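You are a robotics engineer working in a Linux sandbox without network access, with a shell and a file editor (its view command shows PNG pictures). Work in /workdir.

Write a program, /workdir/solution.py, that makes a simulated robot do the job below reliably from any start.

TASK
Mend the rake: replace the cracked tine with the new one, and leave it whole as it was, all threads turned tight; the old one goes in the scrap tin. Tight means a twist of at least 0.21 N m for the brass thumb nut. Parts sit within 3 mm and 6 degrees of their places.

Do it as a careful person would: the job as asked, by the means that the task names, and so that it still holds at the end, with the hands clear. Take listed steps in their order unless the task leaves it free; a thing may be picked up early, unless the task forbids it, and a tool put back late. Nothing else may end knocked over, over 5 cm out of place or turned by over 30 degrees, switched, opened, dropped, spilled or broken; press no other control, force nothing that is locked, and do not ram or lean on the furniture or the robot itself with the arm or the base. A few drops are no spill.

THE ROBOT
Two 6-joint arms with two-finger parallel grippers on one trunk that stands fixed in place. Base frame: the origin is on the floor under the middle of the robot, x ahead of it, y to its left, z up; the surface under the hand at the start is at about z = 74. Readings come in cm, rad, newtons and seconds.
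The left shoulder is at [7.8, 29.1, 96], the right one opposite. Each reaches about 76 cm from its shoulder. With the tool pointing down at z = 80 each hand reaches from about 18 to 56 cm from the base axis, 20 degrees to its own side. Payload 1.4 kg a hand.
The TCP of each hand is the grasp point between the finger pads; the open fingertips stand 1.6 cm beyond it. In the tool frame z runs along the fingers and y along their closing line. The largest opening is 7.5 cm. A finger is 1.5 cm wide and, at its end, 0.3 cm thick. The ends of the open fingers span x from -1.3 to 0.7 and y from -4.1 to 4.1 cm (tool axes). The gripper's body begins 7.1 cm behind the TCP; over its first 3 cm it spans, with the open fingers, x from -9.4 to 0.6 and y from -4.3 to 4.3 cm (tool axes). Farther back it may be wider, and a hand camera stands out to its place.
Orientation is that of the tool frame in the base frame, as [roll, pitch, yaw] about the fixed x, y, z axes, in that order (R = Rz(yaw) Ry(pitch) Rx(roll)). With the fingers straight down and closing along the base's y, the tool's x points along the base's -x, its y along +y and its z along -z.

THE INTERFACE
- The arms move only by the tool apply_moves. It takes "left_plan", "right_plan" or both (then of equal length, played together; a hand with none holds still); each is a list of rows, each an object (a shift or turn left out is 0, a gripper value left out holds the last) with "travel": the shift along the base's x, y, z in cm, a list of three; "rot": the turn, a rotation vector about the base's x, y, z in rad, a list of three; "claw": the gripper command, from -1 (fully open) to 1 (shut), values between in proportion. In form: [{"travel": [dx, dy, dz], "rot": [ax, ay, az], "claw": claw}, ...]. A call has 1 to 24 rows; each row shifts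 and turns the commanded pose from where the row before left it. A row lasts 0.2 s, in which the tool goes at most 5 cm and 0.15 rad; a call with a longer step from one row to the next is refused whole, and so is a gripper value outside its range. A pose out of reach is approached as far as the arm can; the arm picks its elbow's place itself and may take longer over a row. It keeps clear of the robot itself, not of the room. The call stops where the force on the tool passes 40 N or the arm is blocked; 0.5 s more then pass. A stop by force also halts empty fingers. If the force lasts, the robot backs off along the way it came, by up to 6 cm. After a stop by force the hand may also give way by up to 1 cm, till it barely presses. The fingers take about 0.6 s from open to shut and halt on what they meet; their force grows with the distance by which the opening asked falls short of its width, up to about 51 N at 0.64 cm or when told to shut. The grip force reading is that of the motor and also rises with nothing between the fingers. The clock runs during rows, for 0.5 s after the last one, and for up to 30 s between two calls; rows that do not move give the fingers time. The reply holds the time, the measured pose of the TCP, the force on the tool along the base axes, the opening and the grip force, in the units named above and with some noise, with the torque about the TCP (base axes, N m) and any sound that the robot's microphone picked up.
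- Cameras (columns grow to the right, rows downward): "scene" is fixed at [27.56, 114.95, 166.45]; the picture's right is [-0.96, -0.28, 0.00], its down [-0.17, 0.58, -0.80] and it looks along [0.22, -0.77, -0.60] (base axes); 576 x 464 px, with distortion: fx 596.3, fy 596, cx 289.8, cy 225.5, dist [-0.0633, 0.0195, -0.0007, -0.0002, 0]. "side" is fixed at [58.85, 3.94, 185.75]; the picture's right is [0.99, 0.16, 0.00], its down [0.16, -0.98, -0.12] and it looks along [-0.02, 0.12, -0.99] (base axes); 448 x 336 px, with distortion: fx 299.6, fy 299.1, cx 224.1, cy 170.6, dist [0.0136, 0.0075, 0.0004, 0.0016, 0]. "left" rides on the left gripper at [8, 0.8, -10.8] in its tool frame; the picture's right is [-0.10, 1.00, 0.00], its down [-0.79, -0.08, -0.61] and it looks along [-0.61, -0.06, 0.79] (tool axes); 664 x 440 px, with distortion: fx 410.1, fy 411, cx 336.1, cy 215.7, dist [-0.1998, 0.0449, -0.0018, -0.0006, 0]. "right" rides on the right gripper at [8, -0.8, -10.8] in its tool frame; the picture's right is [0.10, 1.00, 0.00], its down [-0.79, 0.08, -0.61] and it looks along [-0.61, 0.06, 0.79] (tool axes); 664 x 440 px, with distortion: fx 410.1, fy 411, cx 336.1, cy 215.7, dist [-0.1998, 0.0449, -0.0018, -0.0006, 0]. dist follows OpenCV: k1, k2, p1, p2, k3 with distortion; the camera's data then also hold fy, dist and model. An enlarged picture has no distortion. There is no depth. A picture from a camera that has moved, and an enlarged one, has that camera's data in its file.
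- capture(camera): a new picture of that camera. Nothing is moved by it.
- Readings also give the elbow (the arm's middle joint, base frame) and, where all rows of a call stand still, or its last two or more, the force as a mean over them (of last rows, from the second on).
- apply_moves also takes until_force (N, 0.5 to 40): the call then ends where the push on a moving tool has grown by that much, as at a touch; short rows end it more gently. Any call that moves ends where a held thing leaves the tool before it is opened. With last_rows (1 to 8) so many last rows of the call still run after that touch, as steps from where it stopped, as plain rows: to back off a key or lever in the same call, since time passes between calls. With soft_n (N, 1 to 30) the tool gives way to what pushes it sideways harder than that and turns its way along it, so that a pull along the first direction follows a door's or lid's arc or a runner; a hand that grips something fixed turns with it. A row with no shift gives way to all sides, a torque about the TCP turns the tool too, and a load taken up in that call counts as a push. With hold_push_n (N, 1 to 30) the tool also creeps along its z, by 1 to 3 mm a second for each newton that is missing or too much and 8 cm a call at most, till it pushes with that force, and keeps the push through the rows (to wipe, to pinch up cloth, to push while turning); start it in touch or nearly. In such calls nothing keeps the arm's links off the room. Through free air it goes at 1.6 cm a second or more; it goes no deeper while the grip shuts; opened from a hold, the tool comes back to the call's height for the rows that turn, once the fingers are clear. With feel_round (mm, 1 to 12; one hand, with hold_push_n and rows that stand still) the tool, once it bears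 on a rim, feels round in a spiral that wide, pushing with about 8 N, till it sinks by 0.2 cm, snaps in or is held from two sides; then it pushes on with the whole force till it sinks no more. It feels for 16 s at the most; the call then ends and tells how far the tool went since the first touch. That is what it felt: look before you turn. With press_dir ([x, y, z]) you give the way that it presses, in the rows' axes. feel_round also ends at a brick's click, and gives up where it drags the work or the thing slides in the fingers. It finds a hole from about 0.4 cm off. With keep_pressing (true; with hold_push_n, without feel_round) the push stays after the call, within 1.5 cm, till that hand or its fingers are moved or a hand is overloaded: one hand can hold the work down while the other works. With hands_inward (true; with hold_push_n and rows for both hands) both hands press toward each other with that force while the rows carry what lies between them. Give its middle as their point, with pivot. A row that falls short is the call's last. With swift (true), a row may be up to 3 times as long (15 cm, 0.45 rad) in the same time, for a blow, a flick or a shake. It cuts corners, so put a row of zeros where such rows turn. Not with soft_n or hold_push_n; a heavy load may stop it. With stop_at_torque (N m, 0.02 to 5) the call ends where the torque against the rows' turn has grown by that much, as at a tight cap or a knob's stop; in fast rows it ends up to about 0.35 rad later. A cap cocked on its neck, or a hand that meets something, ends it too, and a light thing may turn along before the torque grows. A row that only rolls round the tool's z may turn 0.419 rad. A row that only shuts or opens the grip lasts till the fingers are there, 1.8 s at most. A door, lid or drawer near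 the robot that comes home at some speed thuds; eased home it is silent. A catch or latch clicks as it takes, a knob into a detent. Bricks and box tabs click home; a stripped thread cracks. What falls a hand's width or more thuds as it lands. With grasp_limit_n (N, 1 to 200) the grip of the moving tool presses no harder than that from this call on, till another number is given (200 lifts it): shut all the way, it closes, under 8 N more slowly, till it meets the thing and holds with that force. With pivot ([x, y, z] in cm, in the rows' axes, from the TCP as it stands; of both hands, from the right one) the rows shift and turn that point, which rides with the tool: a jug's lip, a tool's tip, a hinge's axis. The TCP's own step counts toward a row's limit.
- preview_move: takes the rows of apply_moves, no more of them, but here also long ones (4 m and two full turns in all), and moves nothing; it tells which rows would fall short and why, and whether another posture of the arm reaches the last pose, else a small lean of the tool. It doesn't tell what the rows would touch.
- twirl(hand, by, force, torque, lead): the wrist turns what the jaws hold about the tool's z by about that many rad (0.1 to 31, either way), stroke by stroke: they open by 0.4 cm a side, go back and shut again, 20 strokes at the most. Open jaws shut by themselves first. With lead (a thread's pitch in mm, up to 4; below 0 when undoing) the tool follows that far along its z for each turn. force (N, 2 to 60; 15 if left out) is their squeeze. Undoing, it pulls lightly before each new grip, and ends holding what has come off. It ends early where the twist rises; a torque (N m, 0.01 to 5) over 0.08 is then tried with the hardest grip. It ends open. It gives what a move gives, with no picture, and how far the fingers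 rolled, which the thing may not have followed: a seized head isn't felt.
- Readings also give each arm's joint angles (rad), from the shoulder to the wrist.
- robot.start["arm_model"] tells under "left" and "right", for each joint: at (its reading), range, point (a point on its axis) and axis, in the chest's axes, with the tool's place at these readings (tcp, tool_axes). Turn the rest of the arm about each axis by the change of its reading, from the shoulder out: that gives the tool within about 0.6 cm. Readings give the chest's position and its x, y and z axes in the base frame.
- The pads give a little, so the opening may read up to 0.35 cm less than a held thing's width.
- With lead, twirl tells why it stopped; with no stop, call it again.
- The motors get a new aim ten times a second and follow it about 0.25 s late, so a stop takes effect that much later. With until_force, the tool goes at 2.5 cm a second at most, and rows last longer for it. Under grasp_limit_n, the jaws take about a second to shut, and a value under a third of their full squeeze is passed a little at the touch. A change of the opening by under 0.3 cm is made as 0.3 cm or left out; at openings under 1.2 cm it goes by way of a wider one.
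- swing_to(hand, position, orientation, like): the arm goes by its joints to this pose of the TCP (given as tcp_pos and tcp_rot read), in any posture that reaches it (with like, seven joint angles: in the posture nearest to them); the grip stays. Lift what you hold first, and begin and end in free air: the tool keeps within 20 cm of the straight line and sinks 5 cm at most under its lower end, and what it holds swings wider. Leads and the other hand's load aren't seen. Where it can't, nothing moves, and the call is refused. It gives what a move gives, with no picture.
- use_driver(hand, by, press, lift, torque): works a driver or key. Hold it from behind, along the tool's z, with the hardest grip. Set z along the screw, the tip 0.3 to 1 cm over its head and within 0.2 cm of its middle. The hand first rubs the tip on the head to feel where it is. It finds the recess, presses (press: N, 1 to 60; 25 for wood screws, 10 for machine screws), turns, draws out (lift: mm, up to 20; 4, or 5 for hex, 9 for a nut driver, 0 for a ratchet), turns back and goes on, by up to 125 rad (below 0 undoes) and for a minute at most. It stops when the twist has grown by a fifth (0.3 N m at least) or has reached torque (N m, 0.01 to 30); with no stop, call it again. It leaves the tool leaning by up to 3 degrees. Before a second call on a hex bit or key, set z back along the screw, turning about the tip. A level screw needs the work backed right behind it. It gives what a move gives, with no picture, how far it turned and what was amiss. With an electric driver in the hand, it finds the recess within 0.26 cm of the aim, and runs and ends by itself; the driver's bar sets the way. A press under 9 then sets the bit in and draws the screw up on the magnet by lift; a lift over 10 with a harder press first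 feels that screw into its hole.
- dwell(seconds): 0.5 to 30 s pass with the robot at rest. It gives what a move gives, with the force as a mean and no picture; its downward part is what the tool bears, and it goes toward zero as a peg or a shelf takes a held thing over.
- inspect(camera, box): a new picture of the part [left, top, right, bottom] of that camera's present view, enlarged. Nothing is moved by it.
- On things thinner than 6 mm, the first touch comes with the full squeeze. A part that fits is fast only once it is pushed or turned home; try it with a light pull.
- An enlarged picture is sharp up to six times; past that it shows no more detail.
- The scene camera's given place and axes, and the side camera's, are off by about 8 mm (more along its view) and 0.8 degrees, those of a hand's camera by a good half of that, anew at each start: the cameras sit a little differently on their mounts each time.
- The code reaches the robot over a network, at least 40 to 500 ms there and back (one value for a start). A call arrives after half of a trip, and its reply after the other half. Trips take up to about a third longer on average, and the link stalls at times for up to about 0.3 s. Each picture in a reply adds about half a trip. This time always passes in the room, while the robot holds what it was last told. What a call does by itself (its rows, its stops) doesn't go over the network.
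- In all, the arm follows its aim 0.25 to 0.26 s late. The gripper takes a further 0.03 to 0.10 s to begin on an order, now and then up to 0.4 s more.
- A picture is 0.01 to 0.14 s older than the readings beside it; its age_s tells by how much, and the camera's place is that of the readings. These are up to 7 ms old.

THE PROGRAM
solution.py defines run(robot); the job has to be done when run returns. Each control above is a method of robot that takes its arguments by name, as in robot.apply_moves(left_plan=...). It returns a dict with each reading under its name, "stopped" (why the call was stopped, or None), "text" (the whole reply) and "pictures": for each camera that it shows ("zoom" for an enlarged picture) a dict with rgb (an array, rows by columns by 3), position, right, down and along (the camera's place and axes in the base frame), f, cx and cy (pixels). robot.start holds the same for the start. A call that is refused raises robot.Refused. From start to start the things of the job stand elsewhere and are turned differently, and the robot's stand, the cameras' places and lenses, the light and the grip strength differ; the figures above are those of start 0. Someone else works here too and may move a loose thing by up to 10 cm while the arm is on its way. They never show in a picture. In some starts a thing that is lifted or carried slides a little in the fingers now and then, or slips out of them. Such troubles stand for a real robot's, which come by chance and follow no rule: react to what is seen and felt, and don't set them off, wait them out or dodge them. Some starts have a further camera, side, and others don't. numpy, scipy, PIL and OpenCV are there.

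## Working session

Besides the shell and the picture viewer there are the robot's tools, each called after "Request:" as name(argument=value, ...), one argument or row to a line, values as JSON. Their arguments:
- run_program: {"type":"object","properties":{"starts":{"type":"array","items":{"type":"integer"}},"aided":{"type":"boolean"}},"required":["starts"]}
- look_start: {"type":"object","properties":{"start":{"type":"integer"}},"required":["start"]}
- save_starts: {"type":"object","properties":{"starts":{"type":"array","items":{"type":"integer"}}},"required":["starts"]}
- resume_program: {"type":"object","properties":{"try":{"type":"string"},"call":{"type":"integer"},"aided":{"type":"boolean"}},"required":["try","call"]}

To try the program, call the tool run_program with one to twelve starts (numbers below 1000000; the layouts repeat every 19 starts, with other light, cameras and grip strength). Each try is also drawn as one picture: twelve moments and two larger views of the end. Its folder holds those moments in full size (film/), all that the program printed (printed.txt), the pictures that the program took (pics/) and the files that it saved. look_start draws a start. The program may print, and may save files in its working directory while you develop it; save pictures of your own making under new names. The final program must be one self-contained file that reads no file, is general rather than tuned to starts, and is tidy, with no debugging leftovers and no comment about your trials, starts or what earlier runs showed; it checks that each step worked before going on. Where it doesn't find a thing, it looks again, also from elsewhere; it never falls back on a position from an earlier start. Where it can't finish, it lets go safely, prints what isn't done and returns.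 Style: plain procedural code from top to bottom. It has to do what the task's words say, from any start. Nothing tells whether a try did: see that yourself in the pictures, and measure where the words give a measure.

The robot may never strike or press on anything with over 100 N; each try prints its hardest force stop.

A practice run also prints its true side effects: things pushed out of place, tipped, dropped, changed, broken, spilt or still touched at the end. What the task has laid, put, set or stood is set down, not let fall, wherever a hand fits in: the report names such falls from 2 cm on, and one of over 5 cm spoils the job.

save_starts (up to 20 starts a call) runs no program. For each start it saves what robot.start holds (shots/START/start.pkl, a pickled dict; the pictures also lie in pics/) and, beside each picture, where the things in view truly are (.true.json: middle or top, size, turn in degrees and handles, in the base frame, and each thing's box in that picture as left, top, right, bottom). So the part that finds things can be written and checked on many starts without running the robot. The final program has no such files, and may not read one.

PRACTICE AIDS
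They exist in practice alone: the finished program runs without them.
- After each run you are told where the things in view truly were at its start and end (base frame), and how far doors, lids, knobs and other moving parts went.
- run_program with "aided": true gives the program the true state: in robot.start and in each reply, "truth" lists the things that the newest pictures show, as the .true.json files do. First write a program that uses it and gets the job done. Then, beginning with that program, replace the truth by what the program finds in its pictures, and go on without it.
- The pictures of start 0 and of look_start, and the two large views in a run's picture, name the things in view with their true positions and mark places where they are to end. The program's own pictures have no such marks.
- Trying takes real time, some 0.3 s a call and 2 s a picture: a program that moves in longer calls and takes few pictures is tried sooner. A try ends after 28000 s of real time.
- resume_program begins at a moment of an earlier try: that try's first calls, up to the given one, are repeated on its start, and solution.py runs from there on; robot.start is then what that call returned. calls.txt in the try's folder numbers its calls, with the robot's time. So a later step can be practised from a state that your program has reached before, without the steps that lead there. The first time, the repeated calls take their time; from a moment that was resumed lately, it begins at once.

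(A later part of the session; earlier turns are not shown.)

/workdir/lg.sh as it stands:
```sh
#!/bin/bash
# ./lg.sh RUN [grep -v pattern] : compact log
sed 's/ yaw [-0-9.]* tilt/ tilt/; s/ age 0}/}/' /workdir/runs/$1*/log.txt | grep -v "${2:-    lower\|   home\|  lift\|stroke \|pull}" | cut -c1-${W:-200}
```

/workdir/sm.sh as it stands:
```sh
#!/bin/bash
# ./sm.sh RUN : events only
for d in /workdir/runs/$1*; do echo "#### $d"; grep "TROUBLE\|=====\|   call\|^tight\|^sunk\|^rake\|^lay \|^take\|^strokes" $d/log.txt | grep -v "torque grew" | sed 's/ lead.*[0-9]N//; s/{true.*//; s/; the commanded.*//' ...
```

```bash
cd /workdir && ./sm.sh 024; W=220 ./lg.sh 024_start2 | sed -n '/screw the right/,$p' | head -70
```

```text
#### /workdir/runs/024_start0
===== find the rake, the new tine and the tin
rake [49.73 5.36 74.00] [0.00 0.00 0.12] ([-0.00 0.13 0.85 -0.79 -2.48 -0.77] [0.00 -0.13 -0.07 -0.26 1.62 -0.76])
===== take the right nut off
strokes right 20 -7 112
===== take the left nut off
strokes left 20 -112 7
===== take the keeper bar off
take keeper bar left ([49.73 5.95 79.17] yaw -89.88 lean 25.00)
===== put the cracked tine in the tin
take cracked tine right ([49.10 2.56 80.81] yaw 0.12 lean 45.00)
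lay 3.20 ([58.51 -20.92 77.73] yaw -99.17 lean 18.63)
===== set the new tine in
take new tine right ([40.61 -12.41 79.80] yaw -1.10 lean 45.08)
sunk c378 t751 [49.08 2.65 80.74] (0 0) -0.07 [-0.13 -0.08 0.07] 
===== put the keeper bar back
take keeper bar left ([34.96 16.05 75.57] yaw -89.91 lean 24.86)
TROUBLE the keeper bar is not where it was
take keeper bar left ([36.96 20.82 75.64] yaw -90.60 lean 25.18)
sunk c456 t867 [49.67 6.28 79.42] (0 0) 0.07 [-0.07 -0.00 -0.07] 
===== screw the left nut tight
strokes left 20 -112 7
take left nut left ([40.64 14.80 76.07] yaw 69.77 lean 19.95)
sunk c497 t930 [48.95 15.30 81.31] (0 0) 0.04 [0.05 0.01 -0.04] 
strokes left 20 -112 7
tight (0.54) 
===== screw the right nut tight
strokes right 20 -7 112
take right nut right ([41.07 -5.23 76.10] yaw 124.09 lean 20.75)
sunk c643 t1231 [49.94 -5.29 81.73] (0 0) 0.46 [-0.09 0.09 -0.46] 
sunk c658 t1249 [50.07 -5.27 81.71] (-0.15 0) 0.42 [-0.24 0.13 -0.42] 
sunk c670 t1262 [49.84 -4.97 81.61] (0.15 0) 0.30 [0.00 -0.16 -0.30] 
sunk c682 t1276 [49.82 -5.12 81.09] (0 0) -0.17 [0.04 0.01 0.17] 
strokes right 20 -7 112
tight (0.47) 
#### /workdir/runs/024_start2
===== find the rake, the new tine and the tin
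rake [49.37 5.55 74.00] [0.00 0.00 -1.20] ([-0.01 1.02 -0.34 -0.71 3.14 -0.29] [0.01 -1.02 -1.33 -3.52 4.46 -3.90])
===== take the right nut off
strokes right 20 0 112
===== take the left nut off
strokes left 20 -112 7
===== take the keeper bar off
take keeper bar left ([49.38 6.15 79.17] yaw -91.20 lean 25.00)
===== put the cracked tine in the tin
take cracked tine right ([48.67 2.77 80.81] yaw -1.20 lean 45.00)
lay 2.20 ([57.55 -8.92 77.27] yaw -92.82 lean 23.26)
===== set the new tine in
take new tine right ([35.91 -12.82 79.29] yaw 49.74 lean 45.13)
sunk c390 t733 [48.64 2.78 80.83] (0 0) 0.03 [-0.14 -0.07 -0.03] 
===== put the keeper bar back
take keeper bar left ([34.86 16.44 75.72] yaw -89.96 lean 24.65)
sunk c447 t808 [49.48 6.23 79.23] (0 0) -0.09 [-0.05 -0.02 0.09] 
===== screw the left nut tight
strokes left 20 -112 7
take left nut left ([40.44 15.14 76.50] yaw 72.98 lean 20.12)
sunk c497 t879 [48.82 15.46 81.10] (0 0) -0.10 [-0.05 0.07 0.10] 
strokes left 20 -112 7
tight (0.51) 
===== screw the right nut tight
strokes right 20 0 112
take right nut right ([40.43 -3.61 75.99] yaw 112.82 lean 20.72)
sunk c624 t1151 [49.35 -4.80 83.12] (0 0) 1.88 [-0.01 0.00 -1.88] 
sunk c636 t1165 [49.50 -4.85 83.21] (-0.15 0) 1.94 [-0.17 0.08 -1.94] 
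sunk c650 t1181 [49.42 -4.54 83.36] (0.15 0) 2.15 [-0.06 -0.22 -2.15] 
sunk c659 t1191 [49.28 -4.69 83.32] (0 0) 2.06 [0.04 -0.07 -2.06] 
sunk c673 t1207 [49.26 -4.75 83.34] (0 0.15) 2.11 [0.10 -0.04 -2.11] 
sunk c683 t1218 [49.50 -4.75 83.31] (0 -0.15) 2.07 [-0.10 -0.02 -2.07] 
sunk c693 t1229 [49.71 -4.90 83.33] (-0.30 0) 2.13 [-0.36 0.11 -2.13] 
sunk c705 t1242 [49.37 -4.39 83.34] (0.30 0) 2.13 [-0.04 -0.39 -2.13] 
sunk c714 t1252 [49.32 -5.03 83.28] (-0.20 0.20) 2.10 [-0.01 0.23 -2.09] 
sunk c731 t1272 [49.65 -4.87 83.26] (-0.20 -0.20) 2.08 [-0.27 0.04 -2.09] 
sunk c744 t1286 [49.12 -4.70 83.22] (0.20 0.20) 2.05 [0.27 -0.10 -2.05] 
sunk c755 t1298 [49.44 -4.49 82.75] (0.20 -0.20) 1.58 [-0.11 -0.29 -1.58] 
TROUBLE the right nut does not go into its place
TROUBLE the hand's camera does not make out the rake and the right nut
#### /workdir/runs/024_start3
===== find the rake, the new tine and the tin
rake [49.57 4.92 74.00] [0.00 0.00 -0.74] ([-0.00 0.46 -0.52 1.79 3.14 -1.37] [0.00 -0.46 -0.11 -4.03 -0.34 1.37])
===== take the right nut off
strokes right 20 0 112
===== take the left nut off
strokes left 20 -112 7
===== take the keeper bar off
take keeper bar left ([49.58 5.51 79.17] yaw -90.74 lean 25.00)
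===== put the cracked tine in the tin
take cracked tine right ([48.90 2.13 80.81] yaw -0.74 lean 45.00)
lay 2.20 ([58.21 -21.80 77.23] yaw -90.72 lean 23.58)
===== set the new tine in
take new tine right ([41.39 -14.11 79.68] yaw 5.80 lean 45.11)
sunk c362 t748 [49.01 2.10 80.66] (0 0) -0.10 [-0.15 -0.07 0.10] 
===== put the keeper bar back
take keeper bar left ([34.86 15.82 75.52] yaw -90.22 lean 24.49)
sunk c412 t820 [49.59 5.72 81.37] (0 0) 1.94 [-0.04 0.02 -1.94] 
sunk c433 t847 [49.62 5.54 79.20] (-0.15 0) -0.19 [-0.08 0.03 0.19] 
===== screw the left nut tight
strokes left 20 -112 7
take left nut left ([40.38 14.58 76.42] yaw 65.12 lean 19.39)
sunk c471 t908 [49.09 14.89 81.17] (0 0) -0.13 [0.09 -0.01 0.13] 
strokes left 20 -112 7
tight (0.49) 
===== screw the right nut tight
strokes right 20 0 112
take right nut right ([40.70 -5.61 76.17] yaw 112.31 lean 19.96)
sunk c598 t1195 [49.54 -5.58 81.17] (0 0) -0.18 [0.03 -0.03 0.18] 
strokes right 20 -7 112
tight (0.51) 
#### /workdir/runs/024_start4
===== find the rake, the new tine and the tin
rake [49.59 4.89 74.00] [0.00 0.00 0.50] ([-0.00 -0.02 0.01 2.33 -0.99 1.15] [0.00 0.02 0.49 0.46 -2.09 2.28])
===== take the right nut off
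strokes right 20 -7 105
===== take the left nut off
strokes left 20 -112 7
===== take the keeper bar off
take keeper bar left ([49.59 5.48 79.17] yaw -89.50 lean 25.00)
===== put the cracked tine in the tin
take cracked tine right ([48.98 2.09 80.81] yaw 0.50 lean 45.00)
lay 3.20 ([58.48 -21.26 77.64] yaw -98.79 lean 19.85)
===== set the new tine in
take new tine right ([36.83 -11.61 79.99] yaw 39.19 lean 44.92)
sunk c370 t844 [48.95 2.05 80.71] (0 0) -0.06 [-0.07 -0.07 0.06] 
===== put the keeper bar back
take keeper bar left ([34.73 15.41 75.56] yaw -90.00 lean 24.93)
sunk c432 t943 [49.74 5.51 79.38] (0 0) 0.06 [-0.08 0.04 -0.06] 
===== screw the left nut tight
strokes left 20 -112 7
take left nut left ([40.39 14.30 76.17] yaw 74.11 lean 19.76)
sunk c474 t1020 [48.89 14.77 81.33] (0 0) -0.03 [0.05 0.07 0.03] 
strokes left 20 -112 7
tight (0.51) 
===== screw the right nut tight
strokes right 20 -7 112
take right nut right ([40.86 -3.47 76.23] yaw 106.57 lean 19.90)
TROUBLE the hand's camera does not make out the rake and the right nut
sunk c627 t1372 [50.03 -5.69 81.90] (0 0) 0.79 [-0.03 -0.09 -0.79] 
sunk c639 t1389 [50.20 -5.93 81.74] (-0.15 0) 0.58 [-0.11 0.08 -0.58] 
sunk c652 t1407 [50.06 -5.68 81.64] (0.15 0) 0.47 [0.00 -0.12 -0.47] 
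sunk c664 t1424 [50.20 -5.72 81.52] (0 0) 0.40 [-0.17 -0.04 -0.40] 
sunk c674 t1438 [49.97 -5.82 81.45] (0 0.15) 0.30 [0.13 0.04 -0.30] 
sunk c683 t1450 [50.24 -5.69 81.53] (0 -0.15) 0.40 [-0.21 -0.09 -0.41] 
sunk c693 t1464 [50.21 -6.05 81.59] (-0.30 0) 0.44 [-0.18 0.28 -0.44] 
sunk c712 t1491 [49.85 -5.47 81.12] (0.30 0) -0.03 [0.19 -0.30 0.03] 
strokes right 20 -14 105
tight (0.51) 
===== screw the right nut tight
KEEP at call 596 cpu 20
strokes right 20 0 112
take right nut right ([40.43 -3.61 75.99] yaw 112.82 lean 20.72)
      [103 locate] share 0.69 n 47 x [0.25 -0.22 -0.68] [0.56 -0.47 0.23]
      [104 look_again] share 0.95 n 192 x [0.32 0.18 -0.04] [-0.54 -0.18 1.35]
reached c606 t1130 [40.69 -3.36 75.95] lead [-0.22 -0.05 -0.16] F (0.50 -0.20 0.00) Tz -0.01 w 3.86 0N right nut [0.07 -0.05 0.01] {true [40.6, -4.1, 74.8] tilt 0 err [0.26 0.48 -0.16] tilt 1 age 4}
      [105 locate] share 0.87 n 50 x [0.55 0.12 -0.09] [0.11 -0.78 0.50]
      [106 look_at_load] share 0.93 n 185 x [-0.06 -0.09 -0.02] [0.38 0.41 -0.11]
hover c614 t1140 [45.67 -4.82 83.14] lead [0.09 -0.06 0.10] F (-3.90 -1.00 -0.70) Tz -0.02 w 2.90 42N (True True) {true [45.8, -5.2, 82.0] tilt 2 err [-0.00 0.02 -0.16] tilt 1}
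      [107 locate] share 0.60 n 30 x [0.15 -0.01 -0.18] [0.12 0.76 0.97]
      [108 locate] share 0.72 n 38 x [-0.27 0.67 -1.71] [0.41 2.53 0.06]
      [109 look_at_load] share 0.92 n 184 x [-0.01 0.04 0.01] [-0.05 0.20 0.19]
hover c618 t1143 [49.56 -5.39 84.33] lead [-0.03 -0.08 0.17] F (-6.00 -2.80 -1.60) Tz -0.03 w 2.90 42N (True True) {true [49.4, -5.0, 81.5] tilt 1 err [0.35 -0.62 1.53] tilt 2}
sunk c624 t1151 [49.35 -4.80 83.12] lead [-0.27 0.16 -2.21] F (-2.90 -2.20 7.00) Tz -0.01 w 2.90 42N (0 0) 1.88 [-0.01 0.00 -1.88] {true [49.4, -5.0, 81.5] tilt 1 err [0.11 -0.01 0.33] tilt 1 age 6}
      [110 locate] share 0.68 n 31 x [0.04 0.19 -0.19] [0.32 0.91 0.04]
      [111 locate] share 0.76 n 33 x [0.05 0.21 -0.43] [0.91 1.43 -0.14]
      [112 look_at_load] share 0.93 n 184 x [0.01 -0.03 -0.03] [-0.52 -0.32 0.05]
hover c630 t1157 [49.16 -4.81 84.05] lead [0.02 0.10 0.57] F (-0.90 -1.60 -1.20) Tz 0.00 w 2.88 42N (False True) {true [49.0, -4.6, 81.2] tilt 3 err [0.31 -0.47 1.53] tilt 1}
sunk c636 t1165 [49.50 -4.85 83.21] lead [-0.13 -0.09 -1.01] F (1.10 1.00 3.70) Tz -0.01 w 2.88 42N (-0.15 0) 1.94 [-0.17 0.08 -1.94] {true [49.0, -4.6, 81.2] tilt 3 err [0.66 -0.48 0.69] tilt 1 age 6}
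      [113 locate] share 0.71 n 36 x [-0.10 0.13 -0.17] [0.65 0.41 0.03]
      [114 look_at_load] share 0.92 n 184 x [-0.03 -0.01 0.05] [-0.52 -0.30 0.11]
hover c640 t1168 [49.53 -4.94 84.08] lead [-0.12 -0.09 0.22] F (-2.40 -1.40 -0.50) Tz 0.03 w 2.88 42N (True True) {true [49.2, -4.5, 81.1] tilt 3 err [0.46 -0.71 1.71] tilt 1}
sunk c650 t1181 [49.42 -4.54 83.36] lead [-0.22 0.04 -1.45] F (-3.00 -2.00 4.00) Tz 0.02 w 2.88 43N (0.15 0) 2.15 [-0.06 -0.22 -2.15] {true [49.2, -4.5, 81.1] tilt 3 err [0.35 -0.28 1.00] tilt 1 age 10}
      [115 locate] share 0.59 n 31 x [0.00 0.05 0.03] [0.64 -0.17 -0.16]
      [116 locate] share 0.58 n 31 x [0.02 -0.04 0.03] [1.21 -0.04 -0.25]
      [117 look_at_load] share 0.92 n 182 x [0.06 -0.01 -0.05] [-0.73 -0.32 0.06]
hover c655 t1185 [49.37 -4.53 84.26] lead [-0.07 0.15 0.29] F (6.30 3.20 0.00) Tz -0.01 w 2.88 42N (False True) {true [49.1, -4.1, 81.2] tilt 3 err [0.44 -0.69 1.75] tilt 1}
sunk c659 t1191 [49.28 -4.69 83.32] lead [-0.02 0.07 -1.30] F (-8.30 -3.60 2.70) Tz 0.01 w 2.88 42N (0 0) 2.06 [0.04 -0.07 -2.06] {true [49.1, -4.1, 81.2] tilt 3 err [0.36 -0.83 0.81] tilt 1 age 4}
      [118 locate] share 0.54 n 27 x [0.07 -0.02 -0.12] [0.33 0.27 -0.32]
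      [119 locate] share 0.57 n 29 x [0.13 -0.11 -0.21] [1.24 0.77 -0.50]
      [120 look_at_load] share 0.93 n 184 x [-0.04 0.02 0.03] [-0.30 -0.32 0.01]
hover c664 t1195 [49.20 -4.83 84.14] lead [-0.06 0.12 0.33] F (-2.20 -1.10 -1.60) Tz -0.01 w 2.88 42N (False True) {true [48.9, -4.3, 81.2] tilt 3 err [0.43 -0.76 1.66] tilt 0}
sunk c673 t1207 [49.26 -4.75 83.34] lead [-0.14 -0.03 -1.50] F (3.80 2.10 5.80) Tz -0.03 w 2.88 42N (0 0.15) 2.11 [0.10 -0.04 -2.11] {true [48.9, -4.3, 81.2] tilt 3 err [0.50 -0.67 0.86] tilt 1 age 9}
      [121 locate] share 0.68 n 33 x [-0.03 0.03 -0.11] [0.65 0.10 -0.32]
      [122 locate] share 0.63 n 32 x [-0.02 -0.04 -0.19] [1.39 0.32 -0.48]
      [123 look_at_load] share 0.93 n 184 x [-0.03 -0.02 -0.01] [0.03 0.15 0.09]
hover c678 t1211 [49.25 -4.71 84.17] lead [-0.08 -0.04 0.19] F (-0.50 -0.70 -1.10) Tz -0.02 w 2.88 42N (False True) {true [48.9, -4.3, 81.2] tilt 3 err [0.44 -0.65 1.68] tilt 0}
sunk c683 t1218 [49.50 -4.75 83.31] lead [0.08 -0.01 -1.45] F (3.40 2.00 5.30) Tz -0.02 w 2.88 42N (0 -0.15) 2.07 [-0.10 -0.02 -2.07] {true [48.9, -4.3, 81.2] tilt 3 err [0.70 -0.68 0.82] tilt 0 age 5}
      [124 locate] share 0.66 n 32 x [-0.00 0.01 -0.11] [0.45 0.01 -0.33]
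      [125 locate] share 0.66 n 31 x [0.03 -0.13 -0.16] [1.49 0.30 -0.54]
      [126 look_at_load] share 0.92 n 184 x [0.04 0.01 0.04] [-0.20 -0.04 0.12]
hover c688 t1222 [49.54 -4.70 84.28] lead [0.08 -0.06 0.13] F (-1.80 0.40 -0.20) Tz -0.02 w 2.88 42N (False True) {true [49.2, -4.2, 81.3] tilt 3 err [0.47 -0.72 1.73] tilt 0}
sunk c693 t1229 [49.71 -4.90 83.33] lead [-0.23 -0.31 -1.62] F (3.60 1.40 6.90) Tz -0.02 w 2.88 42N (-0.30 0) 2.13 [-0.36 0.11 -2.13] {true [49.2, -4.2, 81.3] tilt 3 err [0.66 -0.91 0.78] tilt 1 age 5}
      [127 locate] share 0.46 n 23 x [0.03 -0.03 -0.04] [0.41 -0.06 -0.04]
      [128 locate] share 0.57 n 29 x [0.00 -0.16 -0.28] [1.95 0.57 -0.54]
      [129 look_at_load] share 0.91 n 180 x [0.02 -0.00 -0.01] [-0.04 -0.09 0.11]
hover c698 t1233 [49.76 -4.81 84.45] lead [-0.05 -0.22 0.11] F (-4.20 -1.60 -0.60) Tz 0.01 w 2.88 42N (False True) {true [49.4, -4.3, 81.5] tilt 3 err [0.52 -0.73 1.69] tilt 0}
sunk c705 t1242 [49.37 -4.39 83.34] lead [-0.24 -0.02 -0.74] F (-4.40 -2.60 2.20) Tz 0.01 w 2.88 42N (0.30 0) 2.13 [-0.04 -0.39 -2.13] {true [49.4, -4.3, 81.5] tilt 3 err [0.12 -0.31 0.58] tilt 1 age 7}
      [130 locate] share 0.60 n 27 x [-0.08 0.04 -0.03] [0.82 -0.04 -0.20]
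      [131 locate] share 0.60 n 30 x [0.02 -0.35 0.05] [3.18 0.45 -0.58]
      [132 look_at_load] share 0.93 n 184 x [0.02 0.00 0.02] [-0.74 -0.41 0.13]
hover c709 t1245 [49.32 -4.37 84.29] lead [-0.04 -0.01 0.18] F (-6.80 -4.00 -1.70) Tz 0.06 w 2.88 42N (False True) {true [49.1, -4.0, 81.3] tilt 3 err [0.38 -0.60 1.75] tilt 1}
sunk c714 t1252 [49.32 -5.03 83.28] lead [-0.07 -0.06 -0.99] F (-7.40 -3.20 4.00) Tz 0.00 w 2.88 42N (-0.20 0.20) 2.10 [-0.01 0.23 -2.09] {true [49.1, -4.0, 81.3] tilt 3 err [0.40 -1.24 0.74] tilt 1 age 5}
      [133 locate] share 0.62 n 33 x [0.00 0.01 -0.15] [0.34 -0.13 -0.40]
      [134 locate] share 0.62 n 30 x [-0.02 -0.06 -0.29] [1.24 0.03 -0.61]
      [135 look_at_load] share 0.92 n 180 x [-0.06 0.02 0.01] [-0.43 -0.20 -0.03]
hover c718 t1255 [49.38 -4.99 84.16] lead [-0.11 -0.13 -0.12] F (-2.40 -1.00 0.50) Tz 0.00 w 2.88 43N (False True) {true [49.0, -4.4, 81.2] tilt 3 err [0.51 -0.78 1.73] tilt 1}
sunk c731 t1272 [49.65 -4.87 83.26] lead [-0.09 -0.00 -1.70] F (2.80 1.80 7.00) Tz -0.04 w 2.88 42N (-0.20 -0.20) 2.08 [-0.27 0.04 -2.09] {true [49.0, -4.4, 81.2] tilt 3 err [0.76 -0.64 0.84] tilt 1 age 13}
      [136 locate] share 0.54 n 27 x [-0.05 0.04 -0.11] [0.52 0.02 -0.14]
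      [137 locate] share 0.60 n 30 x [-0.06 -0.10 -0.33] [2.18 0.55 -0.61]
      [138 look_at_load] share 0.92 n 183 x [-0.00 -0.02 0.00] [-0.36 -0.19 0.08]
hover c736 t1276 [49.68 -4.87 84.22] lead [-0.03 -0.00 0.07] F (-3.90 -0.50 -0.60) Tz -0.01 w 2.88 43N (False True) {true [49.3, -4.3, 81.3] tilt 3 err [0.49 -0.77 1.70] tilt 1}
sunk c744 t1286 [49.12 -4.70 83.22] lead [0.11 0.01 -1.35] F (2.00 1.60 4.40) Tz -0.01 w 2.88 42N (0.20 0.20) 2.05 [0.27 -0.10 -2.05] {true [49.3, -4.3, 81.3] tilt 3 err [-0.08 -0.61 0.70] tilt 0 age 8}
      [139 locate] share 0.49 n 23 x [-0.05 0.11 -0.07] [0.57 0.15 -0.28]
      [140 locate] share 0.53 n 26 x [0.47 -0.44 -0.28] [4.42 3.78 -0.85]
      [141 look_at_load] share 0.92 n 182 x [0.08 -0.05 -0.01] [-1.21 -0.51 0.08]
hover c749 t1290 [49.03 -4.60 84.15] lead [0.13 -0.13 0.16] F (-5.80 -2.70 -2.50) Tz 0.08 w 2.88 43N (False True) {true [48.8, -4.2, 81.2] tilt 3 err [0.41 -0.66 1.72] tilt 1}
sunk c755 t1298 [49.44 -4.49 82.75] lead [-0.05 -0.13 -0.80] F (-0.90 -0.60 1.30) Tz 0.02 w 2.88 42N (0.20 -0.20) 1.58 [-0.11 -0.29 -1.58] {true [48.8, -4.2, 81.2] tilt 3 err [0.81 -0.51 0.33] tilt 0 age 6}
TROUBLE the right nut does not go into its place
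```

```bash
cd /workdir && for s in 0 3 4; do echo "## $s"; grep "locate\|=====\|gauge \|^reached\|^hover" runs/024_start$s/log.txt | sed 's/ lead.*[0-9]N//; s/ yaw [-0-9.]* tilt/ tilt/; s/^ *//' | awk '/locate/{printf "%s ", $0; print ""; next} {print}' | cut -c1-130 | sed -n '/left nut off/,/bar off/p;/screw the right/,$p' | head -48; done
```

```text
## 0
===== take the left nut off
[32 locate] share 0.84 n 75 x [-0.04 0.32 0.34] [1.33 -0.89 -0.24] 
[34 locate] share 0.75 n 47 x [-0.04 -0.35 0.29] [-0.66 1.44 0.22] 
reached c171 t354 [50.00 15.87 80.57] left nut [-0.05 0.03 -0.03] {true [49.5, 15.0, 79.1] tilt 0 err [0.03 0.03 0.12] tilt 0 age 
[36 locate] share 0.77 n 49 x [-0.04 -0.12 0.09] [0.02 -0.09 -0.30] 
gauge [0.01 0.04 0.00] {true [49.5, 15.0, 79.1] tilt 0 err [0.00 0.00 0.05] tilt 0 age 0}
[38 locate] share 0.81 n 52 x [0.00 0.05 -0.03] [0.19 0.02 0.07] 
gauge [0.01 0.05 0.17] {true [49.5, 15.0, 79.3] tilt 0 err [0.00 0.00 0.02] tilt 0 age 0}
[40 locate] share 0.81 n 53 x [0.04 0.02 0.01] [0.04 -0.11 0.05] 
gauge [0.01 0.04 0.32] {true [49.5, 15.0, 79.5] tilt 0 err [0.00 0.00 -0.03] tilt 0 age 0}
[42 locate] share 0.81 n 55 x [-0.04 0.03 0.01] [0.18 0.09 -0.06] 
gauge [0.02 0.00 0.48] {true [49.5, 15.0, 79.6] tilt 0 err [0.00 0.00 0.03] tilt 0 age 0}
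[44 locate] share 0.76 n 48 x [0.01 -0.03 -0.03] [0.01 -0.11 0.03] 
gauge [0.02 0.05 0.65] {true [49.5, 15.0, 79.8] tilt 0 err [0.00 0.00 -0.00] tilt 0 age 0}
===== take the keeper bar off
===== screw the right nut tight
[109 locate] share 0.91 n 96 x [-0.11 0.36 -0.42] [0.60 0.72 1.32] 
reached c625 t1210 [41.15 -5.42 76.25] right nut [-0.04 0.02 -0.05] {true [40.5, -5.2, 74.8] tilt 0 err [0.05 -0.09 0.08] tilt 0 a
[111 locate] share 0.82 n 70 x [0.26 -0.23 -0.07] [0.35 0.46 -0.31] 
hover c632 t1219 [46.46 -4.79 83.08] (True True) {true [46.3, -4.8, 81.6] tilt 1 err [-0.11 0.03 0.11] tilt 0 age 0}
[113 locate] share 0.77 n 54 x [0.00 -0.08 0.14] [-0.44 -0.45 0.11] 
hover c637 t1223 [49.82 -5.04 82.49] (True True) {true [49.5, -4.9, 81.2] tilt 1 err [-0.03 0.06 -0.02] tilt 1 age 0}
[115 locate] share 0.79 n 57 x [-0.07 0.06 0.10] [-0.30 -0.42 -0.15] 
hover c648 t1236 [49.90 -5.41 82.51] (True True) {true [49.5, -5.3, 81.2] tilt 1 err [0.02 0.03 -0.03] tilt 1 age 0}
[117 locate] share 0.77 n 54 x [0.02 -0.01 -0.01] [0.11 0.18 0.15] 
hover c662 t1252 [50.12 -5.19 82.74] (True True) {true [49.8, -5.1, 81.5] tilt 0 err [-0.03 0.04 -0.12] tilt 0 age 0}
[119 locate] share 0.79 n 57 x [0.00 0.05 0.02] [-0.01 0.06 0.08] 
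hover c674 t1265 [49.79 -5.08 82.33] (True True) {true [49.5, -5.0, 81.1] tilt 0 err [-0.07 0.03 -0.09] tilt 0 age 0}
[121 locate] share 0.76 n 53 x [0.05 -0.11 -0.16] [0.32 0.07 -0.16] 
reached c698 t1307 [49.93 -5.18 81.21] right nut [0.01 -0.02 0.05] {true [49.5, -5.0, 79.9] tilt 0 err [0.01 -0.04 0.05] tilt 1 ag
[123 locate] share 0.76 n 50 x [-0.05 0.05 0.02] [-0.07 -0.07 0.08] 
gauge [-0.01 -0.07 0.75] {true [49.5, -5.0, 79.9] tilt 0 err [0.00 0.00 -0.00] tilt 0 age 0}
[125 locate] share 0.85 n 56 x [0.00 -0.01 0.04] [-0.22 0.01 0.00] 
gauge [0.00 -0.04 0.58] {true [49.5, -5.0, 79.7] tilt 0 err [0.00 0.00 0.03] tilt 0 age 0}
[127 locate] share 0.79 n 51 x [-0.04 0.07 0.00] [0.00 -0.04 -0.01] 
gauge [-0.01 -0.04 0.45] {true [49.5, -5.0, 79.6] tilt 0 err [0.00 0.00 -0.00] tilt 0 age 0}
[129 locate] share 0.83 n 51 x [0.02 -0.05 -0.01] [-0.21 -0.08 -0.09] 
gauge [-0.00 -0.04 0.32] {true [49.5, -5.0, 79.5] tilt 0 err [0.00 0.00 -0.03] tilt 0 age 0}
[131 locate] share 0.81 n 50 x [-0.00 0.01 0.00] [-0.10 -0.01 0.06] 
gauge [-0.00 -0.03 0.20] {true [49.5, -5.0, 79.4] tilt 0 err [0.00 0.00 -0.05] tilt 0 age 0}
[133 locate] share 0.82 n 54 x [0.00 0.04 -0.01] [-0.10 0.00 0.08] 
gauge [0.01 -0.05 0.08] {true [49.5, -5.0, 79.2] tilt 0 err [0.00 0.00 0.03] tilt 0 age 0}
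[135 locate] share 0.81 n 53 x [-0.00 -0.02 -0.01] [0.21 -0.10 -0.12] 
gauge [-0.00 -0.04 -0.00] {true [49.5, -5.0, 79.1] tilt 0 err [0.00 0.00 0.05] tilt 0 age 0}
[137 locate] share 0.82 n 51 x [-0.04 0.03 0.02] [-0.09 -0.11 0.02] 
gauge [-0.00 -0.04 -0.02] {true [49.5, -5.0, 79.1] tilt 0 err [0.00 0.00 0.05] tilt 0 age 0}
## 3
===== take the left nut off
[32 locate] share 0.84 n 69 x [-0.01 -0.52 -0.29] [-0.28 0.24 -0.26] 
[34 locate] share 0.87 n 62 x [-0.08 0.73 -0.10] [0.67 -0.10 0.47] 
reached c153 t338 [50.07 15.40 80.70] left nut [-0.12 0.06 -0.12] {true [49.5, 15.0, 79.1] tilt 0 err [0.03 0.04 0.15] tilt 1 age 
[36 locate] share 0.91 n 64 x [-0.06 -0.06 0.10] [0.13 -0.09 -0.22] 
gauge [0.02 0.05 0.01] {true [49.5, 15.0, 79.1] tilt 0 err [0.00 -0.00 0.06] tilt 0 age 0}
[38 locate] share 0.90 n 60 x [0.02 -0.02 0.02] [0.13 -0.17 -0.06] 
gauge [0.00 0.04 0.15] {true [49.5, 15.0, 79.3] tilt 0 err [0.00 -0.00 -0.00] tilt 0 age 0}
[40 locate] share 0.93 n 61 x [-0.01 0.02 0.00] [0.16 -0.01 0.02] 
gauge [0.02 0.05 0.33] {true [49.5, 15.0, 79.5] tilt 0 err [0.00 -0.00 -0.02] tilt 0 age 0}
[42 locate] share 0.90 n 59 x [0.01 0.01 0.01] [0.19 -0.05 -0.01] 
gauge [0.02 0.06 0.50] {true [49.5, 15.0, 79.6] tilt 0 err [0.00 -0.00 0.05] tilt 0 age 0}
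[44 locate] share 0.91 n 59 x [-0.02 -0.02 -0.01] [0.10 -0.04 0.02] 
gauge [0.03 0.06 0.65] {true [49.5, 15.0, 79.8] tilt 0 err [0.00 -0.00 0.00] tilt 0 age 0}
===== take the keeper bar off
===== screw the right nut tight
[104 locate] share 0.76 n 57 x [-0.38 0.06 -0.38] [-1.39 0.84 -1.67] 
reached c577 t1170 [41.13 -5.52 76.42] right nut [0.01 -0.01 -0.08] {true [41.0, -4.9, 74.8] tilt 0 err [-0.04 -0.17 0.22] tilt 1 
[106 locate] share 0.80 n 72 x [0.26 -0.34 0.13] [-0.16 1.14 0.39] 
hover c585 t1179 [46.35 -5.26 83.02] (True True) {true [46.3, -4.7, 81.5] tilt 0 err [-0.03 -0.02 0.09] tilt 1 age 0}
[108 locate] share 0.93 n 57 x [0.05 -0.03 0.17] [-0.54 -0.36 -0.04] 
hover c589 t1183 [49.43 -5.55 82.57] (True True) {true [49.5, -5.0, 81.3] tilt 0 err [-0.13 0.06 -0.13] tilt 1 age 0}
[110 locate] share 0.94 n 68 x [0.03 -0.04 -0.07] [0.28 -0.11 -0.08] 
reached c612 t1224 [49.56 -5.62 81.11] right nut [0.02 0.04 0.08] {true [49.5, -5.0, 79.9] tilt 0 err [-0.06 0.01 -0.03] tilt 1 ag
[112 locate] share 0.96 n 64 x [-0.05 0.08 0.05] [-0.22 -0.02 -0.11] 
gauge [-0.05 -0.01 0.64] {true [49.5, -5.0, 79.9] tilt 0 err [-0.00 0.00 -0.11] tilt 0 age 0}
[114 locate] share 0.92 n 62 x [-0.01 -0.01 -0.02] [0.04 -0.07 -0.02] 
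gauge [-0.04 -0.00 0.51] {true [49.5, -5.0, 79.7] tilt 0 err [-0.00 0.00 -0.04] tilt 0 age 0}
[116 locate] share 0.93 n 62 x [-0.01 -0.00 -0.02] [0.05 -0.08 -0.10] 
gauge [-0.03 -0.02 0.42] {true [49.5, -5.0, 79.6] tilt 0 err [-0.00 0.00 -0.03] tilt 0 age 0}
[118 locate] share 0.95 n 64 x [0.01 -0.00 -0.00] [-0.17 -0.05 -0.03] 
gauge [-0.03 -0.04 0.30] {true [49.5, -5.0, 79.5] tilt 0 err [-0.00 0.00 -0.05] tilt 0 age 0}
[120 locate] share 0.96 n 64 x [-0.02 0.03 0.03] [-0.11 0.02 0.05] 
gauge [-0.03 -0.03 0.17] {true [49.5, -5.0, 79.4] tilt 0 err [-0.00 0.00 -0.08] tilt 0 age 0}
[122 locate] share 0.91 n 60 x [0.02 -0.02 -0.02] [-0.19 -0.01 0.07] 
gauge [-0.03 -0.04 0.04] {true [49.5, -5.0, 79.2] tilt 0 err [-0.00 0.00 -0.01] tilt 0 age 0}
[124 locate] share 0.96 n 66 x [-0.04 0.05 0.03] [-0.06 -0.03 0.03] 
gauge [-0.03 -0.03 -0.05] {true [49.5, -5.0, 79.1] tilt 0 err [-0.00 0.00 0.05] tilt 0 age 0}
[126 locate] share 0.92 n 61 x [0.04 -0.01 -0.05] [0.02 -0.10 -0.06] 
gauge [-0.03 -0.03 -0.04] {true [49.5, -5.0, 79.1] tilt 0 err [-0.00 0.00 0.05] tilt 0 age 0}
## 4
===== take the left nut off
[33 locate] share 0.88 n 68 x [-0.06 0.00 0.06] [-0.19 0.16 -0.01] 
[35 locate] share 0.69 n 44 x [0.03 0.06 -0.14] [-0.54 0.03 0.03] 
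reached c153 t378 [49.70 15.42 80.58] left nut [-0.01 0.04 0.00] {true [49.5, 15.0, 79.1] tilt 0 err [-0.00 0.05 0.16] tilt 1 age 
[37 locate] share 0.81 n 52 x [-0.02 -0.05 0.05] [0.09 -0.15 0.15] 
gauge [0.01 0.07 0.04] {true [49.5, 15.0, 79.1] tilt 0 err [-0.00 -0.00 0.09] tilt 0 age 0}
[39 locate] share 0.79 n 51 x [-0.06 -0.00 0.03] [0.19 -0.09 0.08] 
gauge [-0.01 0.05 0.18] {true [49.5, 15.0, 79.3] tilt 0 err [-0.00 -0.00 0.03] tilt 0 age 0}
[41 locate] share 0.83 n 53 x [-0.01 -0.02 -0.05] [0.08 -0.24 0.22] 
gauge [0.01 0.07 0.38] {true [49.5, 15.0, 79.5] tilt 0 err [-0.00 -0.00 0.03] tilt 0 age 0}
[43 locate] share 0.83 n 53 x [-0.02 -0.04 0.04] [0.09 -0.07 -0.06] 
gauge [0.00 0.06 0.51] {true [49.5, 15.0, 79.6] tilt 0 err [-0.00 -0.00 0.06] tilt 0 age 0}
[45 locate] share 0.82 n 52 x [-0.01 -0.04 -0.02] [0.06 -0.30 0.07] 
gauge [0.01 0.06 0.68] {true [49.5, 15.0, 79.8] tilt 0 err [-0.00 -0.00 0.03] tilt 0 age 0}
===== take the keeper bar off
===== screw the right nut tight
[108 locate] share 0.50 n 44 x [-0.77 -0.20 0.09] [-0.60 1.46 0.65] 
[109 locate] share 0.88 n 48 x [-0.13 0.79 -1.03] [6.87 -2.25 2.92] 
reached c582 t1307 [40.50 -4.40 77.27] right nut [-0.00 0.00 0.10] {true [40.9, -2.5, 74.8] tilt 0 err [-0.80 -1.33 1.21] tilt 8 a
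[111 locate] share 0.39 n 29 x [-0.74 0.25 0.36] [0.48 1.36 -2.70] 
[112 locate] share 0.54 n 53 x [-0.39 -1.06 1.11] [-3.30 4.77 -2.85] 
hover c589 t1317 [46.72 -5.73 82.94] (False True) {true [46.6, -4.0, 80.7] tilt 7 err [-0.44 -0.97 1.05] tilt 1 age 0}
[114 locate] share 0.27 n 21 x [-0.39 0.32 0.18] [0.72 0.74 -1.00] 
[115 locate] share 0.52 n 52 x [-0.46 -0.94 1.05] [-3.36 4.71 -2.76] 
hover c595 t1325 [46.97 -5.74 83.21] (False True) {true [47.0, -4.1, 81.0] tilt 8 err [-0.59 -0.87 1.06] tilt 0 age 0}
[117 locate] share 0.24 n 18 x [-0.42 0.37 0.16] [0.81 0.51 -1.13] 
[118 locate] share 0.53 n 53 x [-0.46 -0.96 1.05] [-3.33 4.74 -2.89] 
hover c601 t1334 [46.95 -5.81 82.95] (False True) {true [46.9, -4.1, 80.7] tilt 8 err [-0.51 -0.91 1.06] tilt 0 age 0}
[120 locate] share 0.24 n 18 x [-0.40 0.30 0.13] [0.69 0.35 -1.04] 
[121 locate] share 0.55 n 55 x [-0.43 -1.02 1.06] [-3.36 4.69 -2.84] 
hover c608 t1343 [47.42 -4.86 82.20] (True True) {true [46.8, -4.2, 80.9] tilt 8 err [0.07 0.21 0.11] tilt 6 age 0}
[123 locate] share 0.72 n 41 x [0.11 -0.03 -0.09] [-0.54 1.24 0.40] 
hover c621 t1362 [50.05 -5.81 83.07] (True True) {true [49.6, -5.2, 81.6] tilt 5 err [-0.03 0.18 0.31] tilt 2 age 0}
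[125 locate] share 0.71 n 39 x [-0.06 0.15 0.14] [-0.16 0.06 0.37] 
hover c631 t1376 [50.06 -5.96 82.51] (True True) {true [49.5, -5.3, 81.1] tilt 4 err [-0.03 0.19 0.20] tilt 0 age 0}
[127 locate] share 0.74 n 44 x [0.13 -0.13 0.11] [-0.37 -0.15 0.07] 
hover c643 t1392 [50.09 -5.91 82.43] (True True) {true [49.6, -5.3, 81.1] tilt 4 err [-0.10 0.19 0.12] tilt 1 age 0}
[129 locate] share 0.67 n 39 x [-0.07 0.05 0.12] [-0.10 -0.23 0.14] 
hover c656 t1410 [50.13 -5.65 82.65] (True True) {true [49.7, -5.2, 81.5] tilt 4 err [-0.12 0.31 -0.02] tilt 0 age 0}
[131 locate] share 0.69 n 40 x [-0.08 -0.05 0.09] [-0.47 -0.98 -0.92] 
hover c668 t1427 [50.36 -5.66 82.65] (True True) {true [49.8, -5.2, 81.6] tilt 4 err [-0.06 0.32 -0.14] tilt 1 age 0}
[133 locate] share 0.76 n 40 x [0.04 0.11 -0.08] [0.08 0.78 0.88] 
hover c678 t1441 [49.94 -5.90 82.74] (True True) {true [49.5, -5.4, 81.6] tilt 3 err [-0.09 0.28 -0.04] tilt 0 age 0}
[135 locate] share 0.72 n 38 x [0.08 -0.03 -0.07] [-0.11 0.30 0.35] 
hover c687 t1454 [50.22 -5.67 82.80] (True True) {true [49.8, -5.1, 81.6] tilt 3 err [-0.10 0.20 -0.00] tilt 1 age 0}
[137 locate] share 0.73 n 43 x [0.01 -0.00 -0.03] [-0.15 0.24 -0.09] 
hover c697 t1468 [50.17 -6.06 82.52] (True True) {true [49.8, -5.5, 81.2] tilt 3 err [-0.17 0.21 0.12] tilt 0 age 0}
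[139 locate] share 0.84 n 46 x [0.03 -0.08 -0.07] [-0.02 -0.30 -0.26] 
```

```bash
cd /workdir && for s in 0 2 3 4; do echo "## $s"; grep "locate\|=====" runs/024_start$s/log.txt | awk '/=====/{printf "\n%s: ", $0; next} {printf "%s/%s ", $4, $6}'; done
```

```text
## 0

===== find the rake, the new tine and the tin: 0.82/136 0.84/94 0.97/76 
===== take the right nut off: 0.89/48 0.93/153 0.92/128 0.91/126 0.92/128 0.91/131 0.94/134 
===== take the left nut off: 0.84/75 0.75/47 0.77/49 0.81/52 0.81/53 0.81/55 0.76/48 
===== take the keeper bar off: 0.80/40 0.71/93 
===== put the cracked tine in the tin: 0.96/339 0.98/36 
===== set the new tine in: 0.91/204 0.93/334 0.97/401 
===== put the keeper bar back: 0.91/114 0.82/64 0.88/68 0.79/113 0.00/0 0.00/0 
===== screw the left nut tight: 0.97/84 0.96/168 0.95/192 0.95/176 0.96/170 0.95/179 0.94/174 0.94/165 0.95/171 0.95/169 0.94/162 0.97/168 
===== screw the right nut tight: 0.91/96 0.82/70 0.77/54 0.79/57 0.77/54 0.79/57 0.76/53 0.76/50 0.85/56 0.79/51 0.83/51 0.81/50 0.82/54 0.81/53 0.82/51 ## 2

===== find the rake, the new tine and the tin: 0.65/132 0.67/26 0.69/27 0.81/90 
===== take the right nut off: 0.61/43 0.91/149 0.94/132 0.93/127 0.92/136 0.93/132 0.90/129 
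===== take the left nut off: 0.82/73 0.68/52 0.78/50 0.82/53 0.78/51 0.77/50 0.79/56 
===== take the keeper bar off: 0.84/57 0.78/87 
===== put the cracked tine in the tin: 0.93/337 0.97/59 
===== set the new tine in: 0.75/93 0.95/331 0.95/379 
===== put the keeper bar back: 0.94/143 0.79/124 0.97/6 0.97/6 
===== screw the left nut tight: 0.72/89 0.90/167 0.93/192 0.95/181 0.95/179 0.94/179 0.96/179 0.96/181 0.95/171 0.93/171 0.94/173 0.95/165 
===== screw the right nut tight: 0.69/47 0.87/50 0.60/30 0.72/38 0.68/31 0.76/33 0.71/36 0.59/31 0.58/31 0.54/27 0.57/29 0.68/33 0.63/32 0.66/32 0.66/31 0.46/23 0.57/29 0.60/27 0.60/30 0.62/33 0.62/30 0.54/27 0.60/30 0.49/23 0.53/26 0.30/32 0.30/42 0.41/30 0.28/34 0.49/36 0.30/39 0.43/35 0.29/40 0.49/35 0.29/38 ## 3

===== find the rake, the new tine and the tin: 0.83/141 0.96/92 0.80/39 
===== take the right nut off: 0.71/57 0.96/154 0.91/125 0.92/129 0.91/129 0.93/133 0.93/132 
===== take the left nut off: 0.84/69 0.87/62 0.91/64 0.90/60 0.93/61 0.90/59 0.91/59 
===== take the keeper bar off: 0.85/41 0.75/103 
===== put the cracked tine in the tin: 0.97/336 0.98/38 
===== set the new tine in: 0.91/199 0.95/353 0.96/401 
===== put the keeper bar back: 0.95/93 0.89/126 0.00/0 0.00/0 0.83/61 
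===== screw the left nut tight: 0.93/99 0.93/181 0.93/188 0.97/170 0.97/187 0.94/179 0.95/181 0.95/175 0.96/175 0.94/170 0.97/177 0.96/166 
===== screw the right nut tight: 0.76/57 0.80/72 0.93/57 0.94/68 0.96/64 0.92/62 0.93/62 0.95/64 0.96/64 0.91/60 0.96/66 0.92/61 ## 4

===== find the rake, the new tine and the tin: 0.68/132 0.92/122 0.77/68 0.91/67 
===== take the right nut off: 0.84/45 0.94/147 0.92/123 0.92/122 0.93/129 0.94/131 0.92/131 
===== take the left nut off: 0.88/68 0.69/44 0.81/52 0.79/51 0.83/53 0.83/53 0.82/52 
===== take the keeper bar off: 0.83/53 0.78/99 
===== put the cracked tine in the tin: 0.97/336 0.95/30 0.94/30 
===== set the new tine in: 0.81/116 0.93/322 0.96/402 
===== put the keeper bar back: 0.93/113 0.75/107 0.84/3 0.84/3 
===== screw the left nut tight: 0.88/82 0.96/172 0.92/182 0.92/169 0.94/177 0.92/173 0.93/176 0.94/174 0.93/170 0.92/168 0.94/169 0.93/169 
===== screw the right nut tight: 0.50/44 0.88/48 0.39/29 0.54/53 0.27/21 0.52/52 0.24/18 0.53/53 0.24/18 0.55/55 0.72/41 0.71/39 0.74/44 0.67/39 0.69/40 0.76/40 0.72/38 0.73/43 0.84/46 0.90/60 0.86/57 0.84/53 0.88/60 0.88/61 0.91/64 0.89/63 0.90/61 
```

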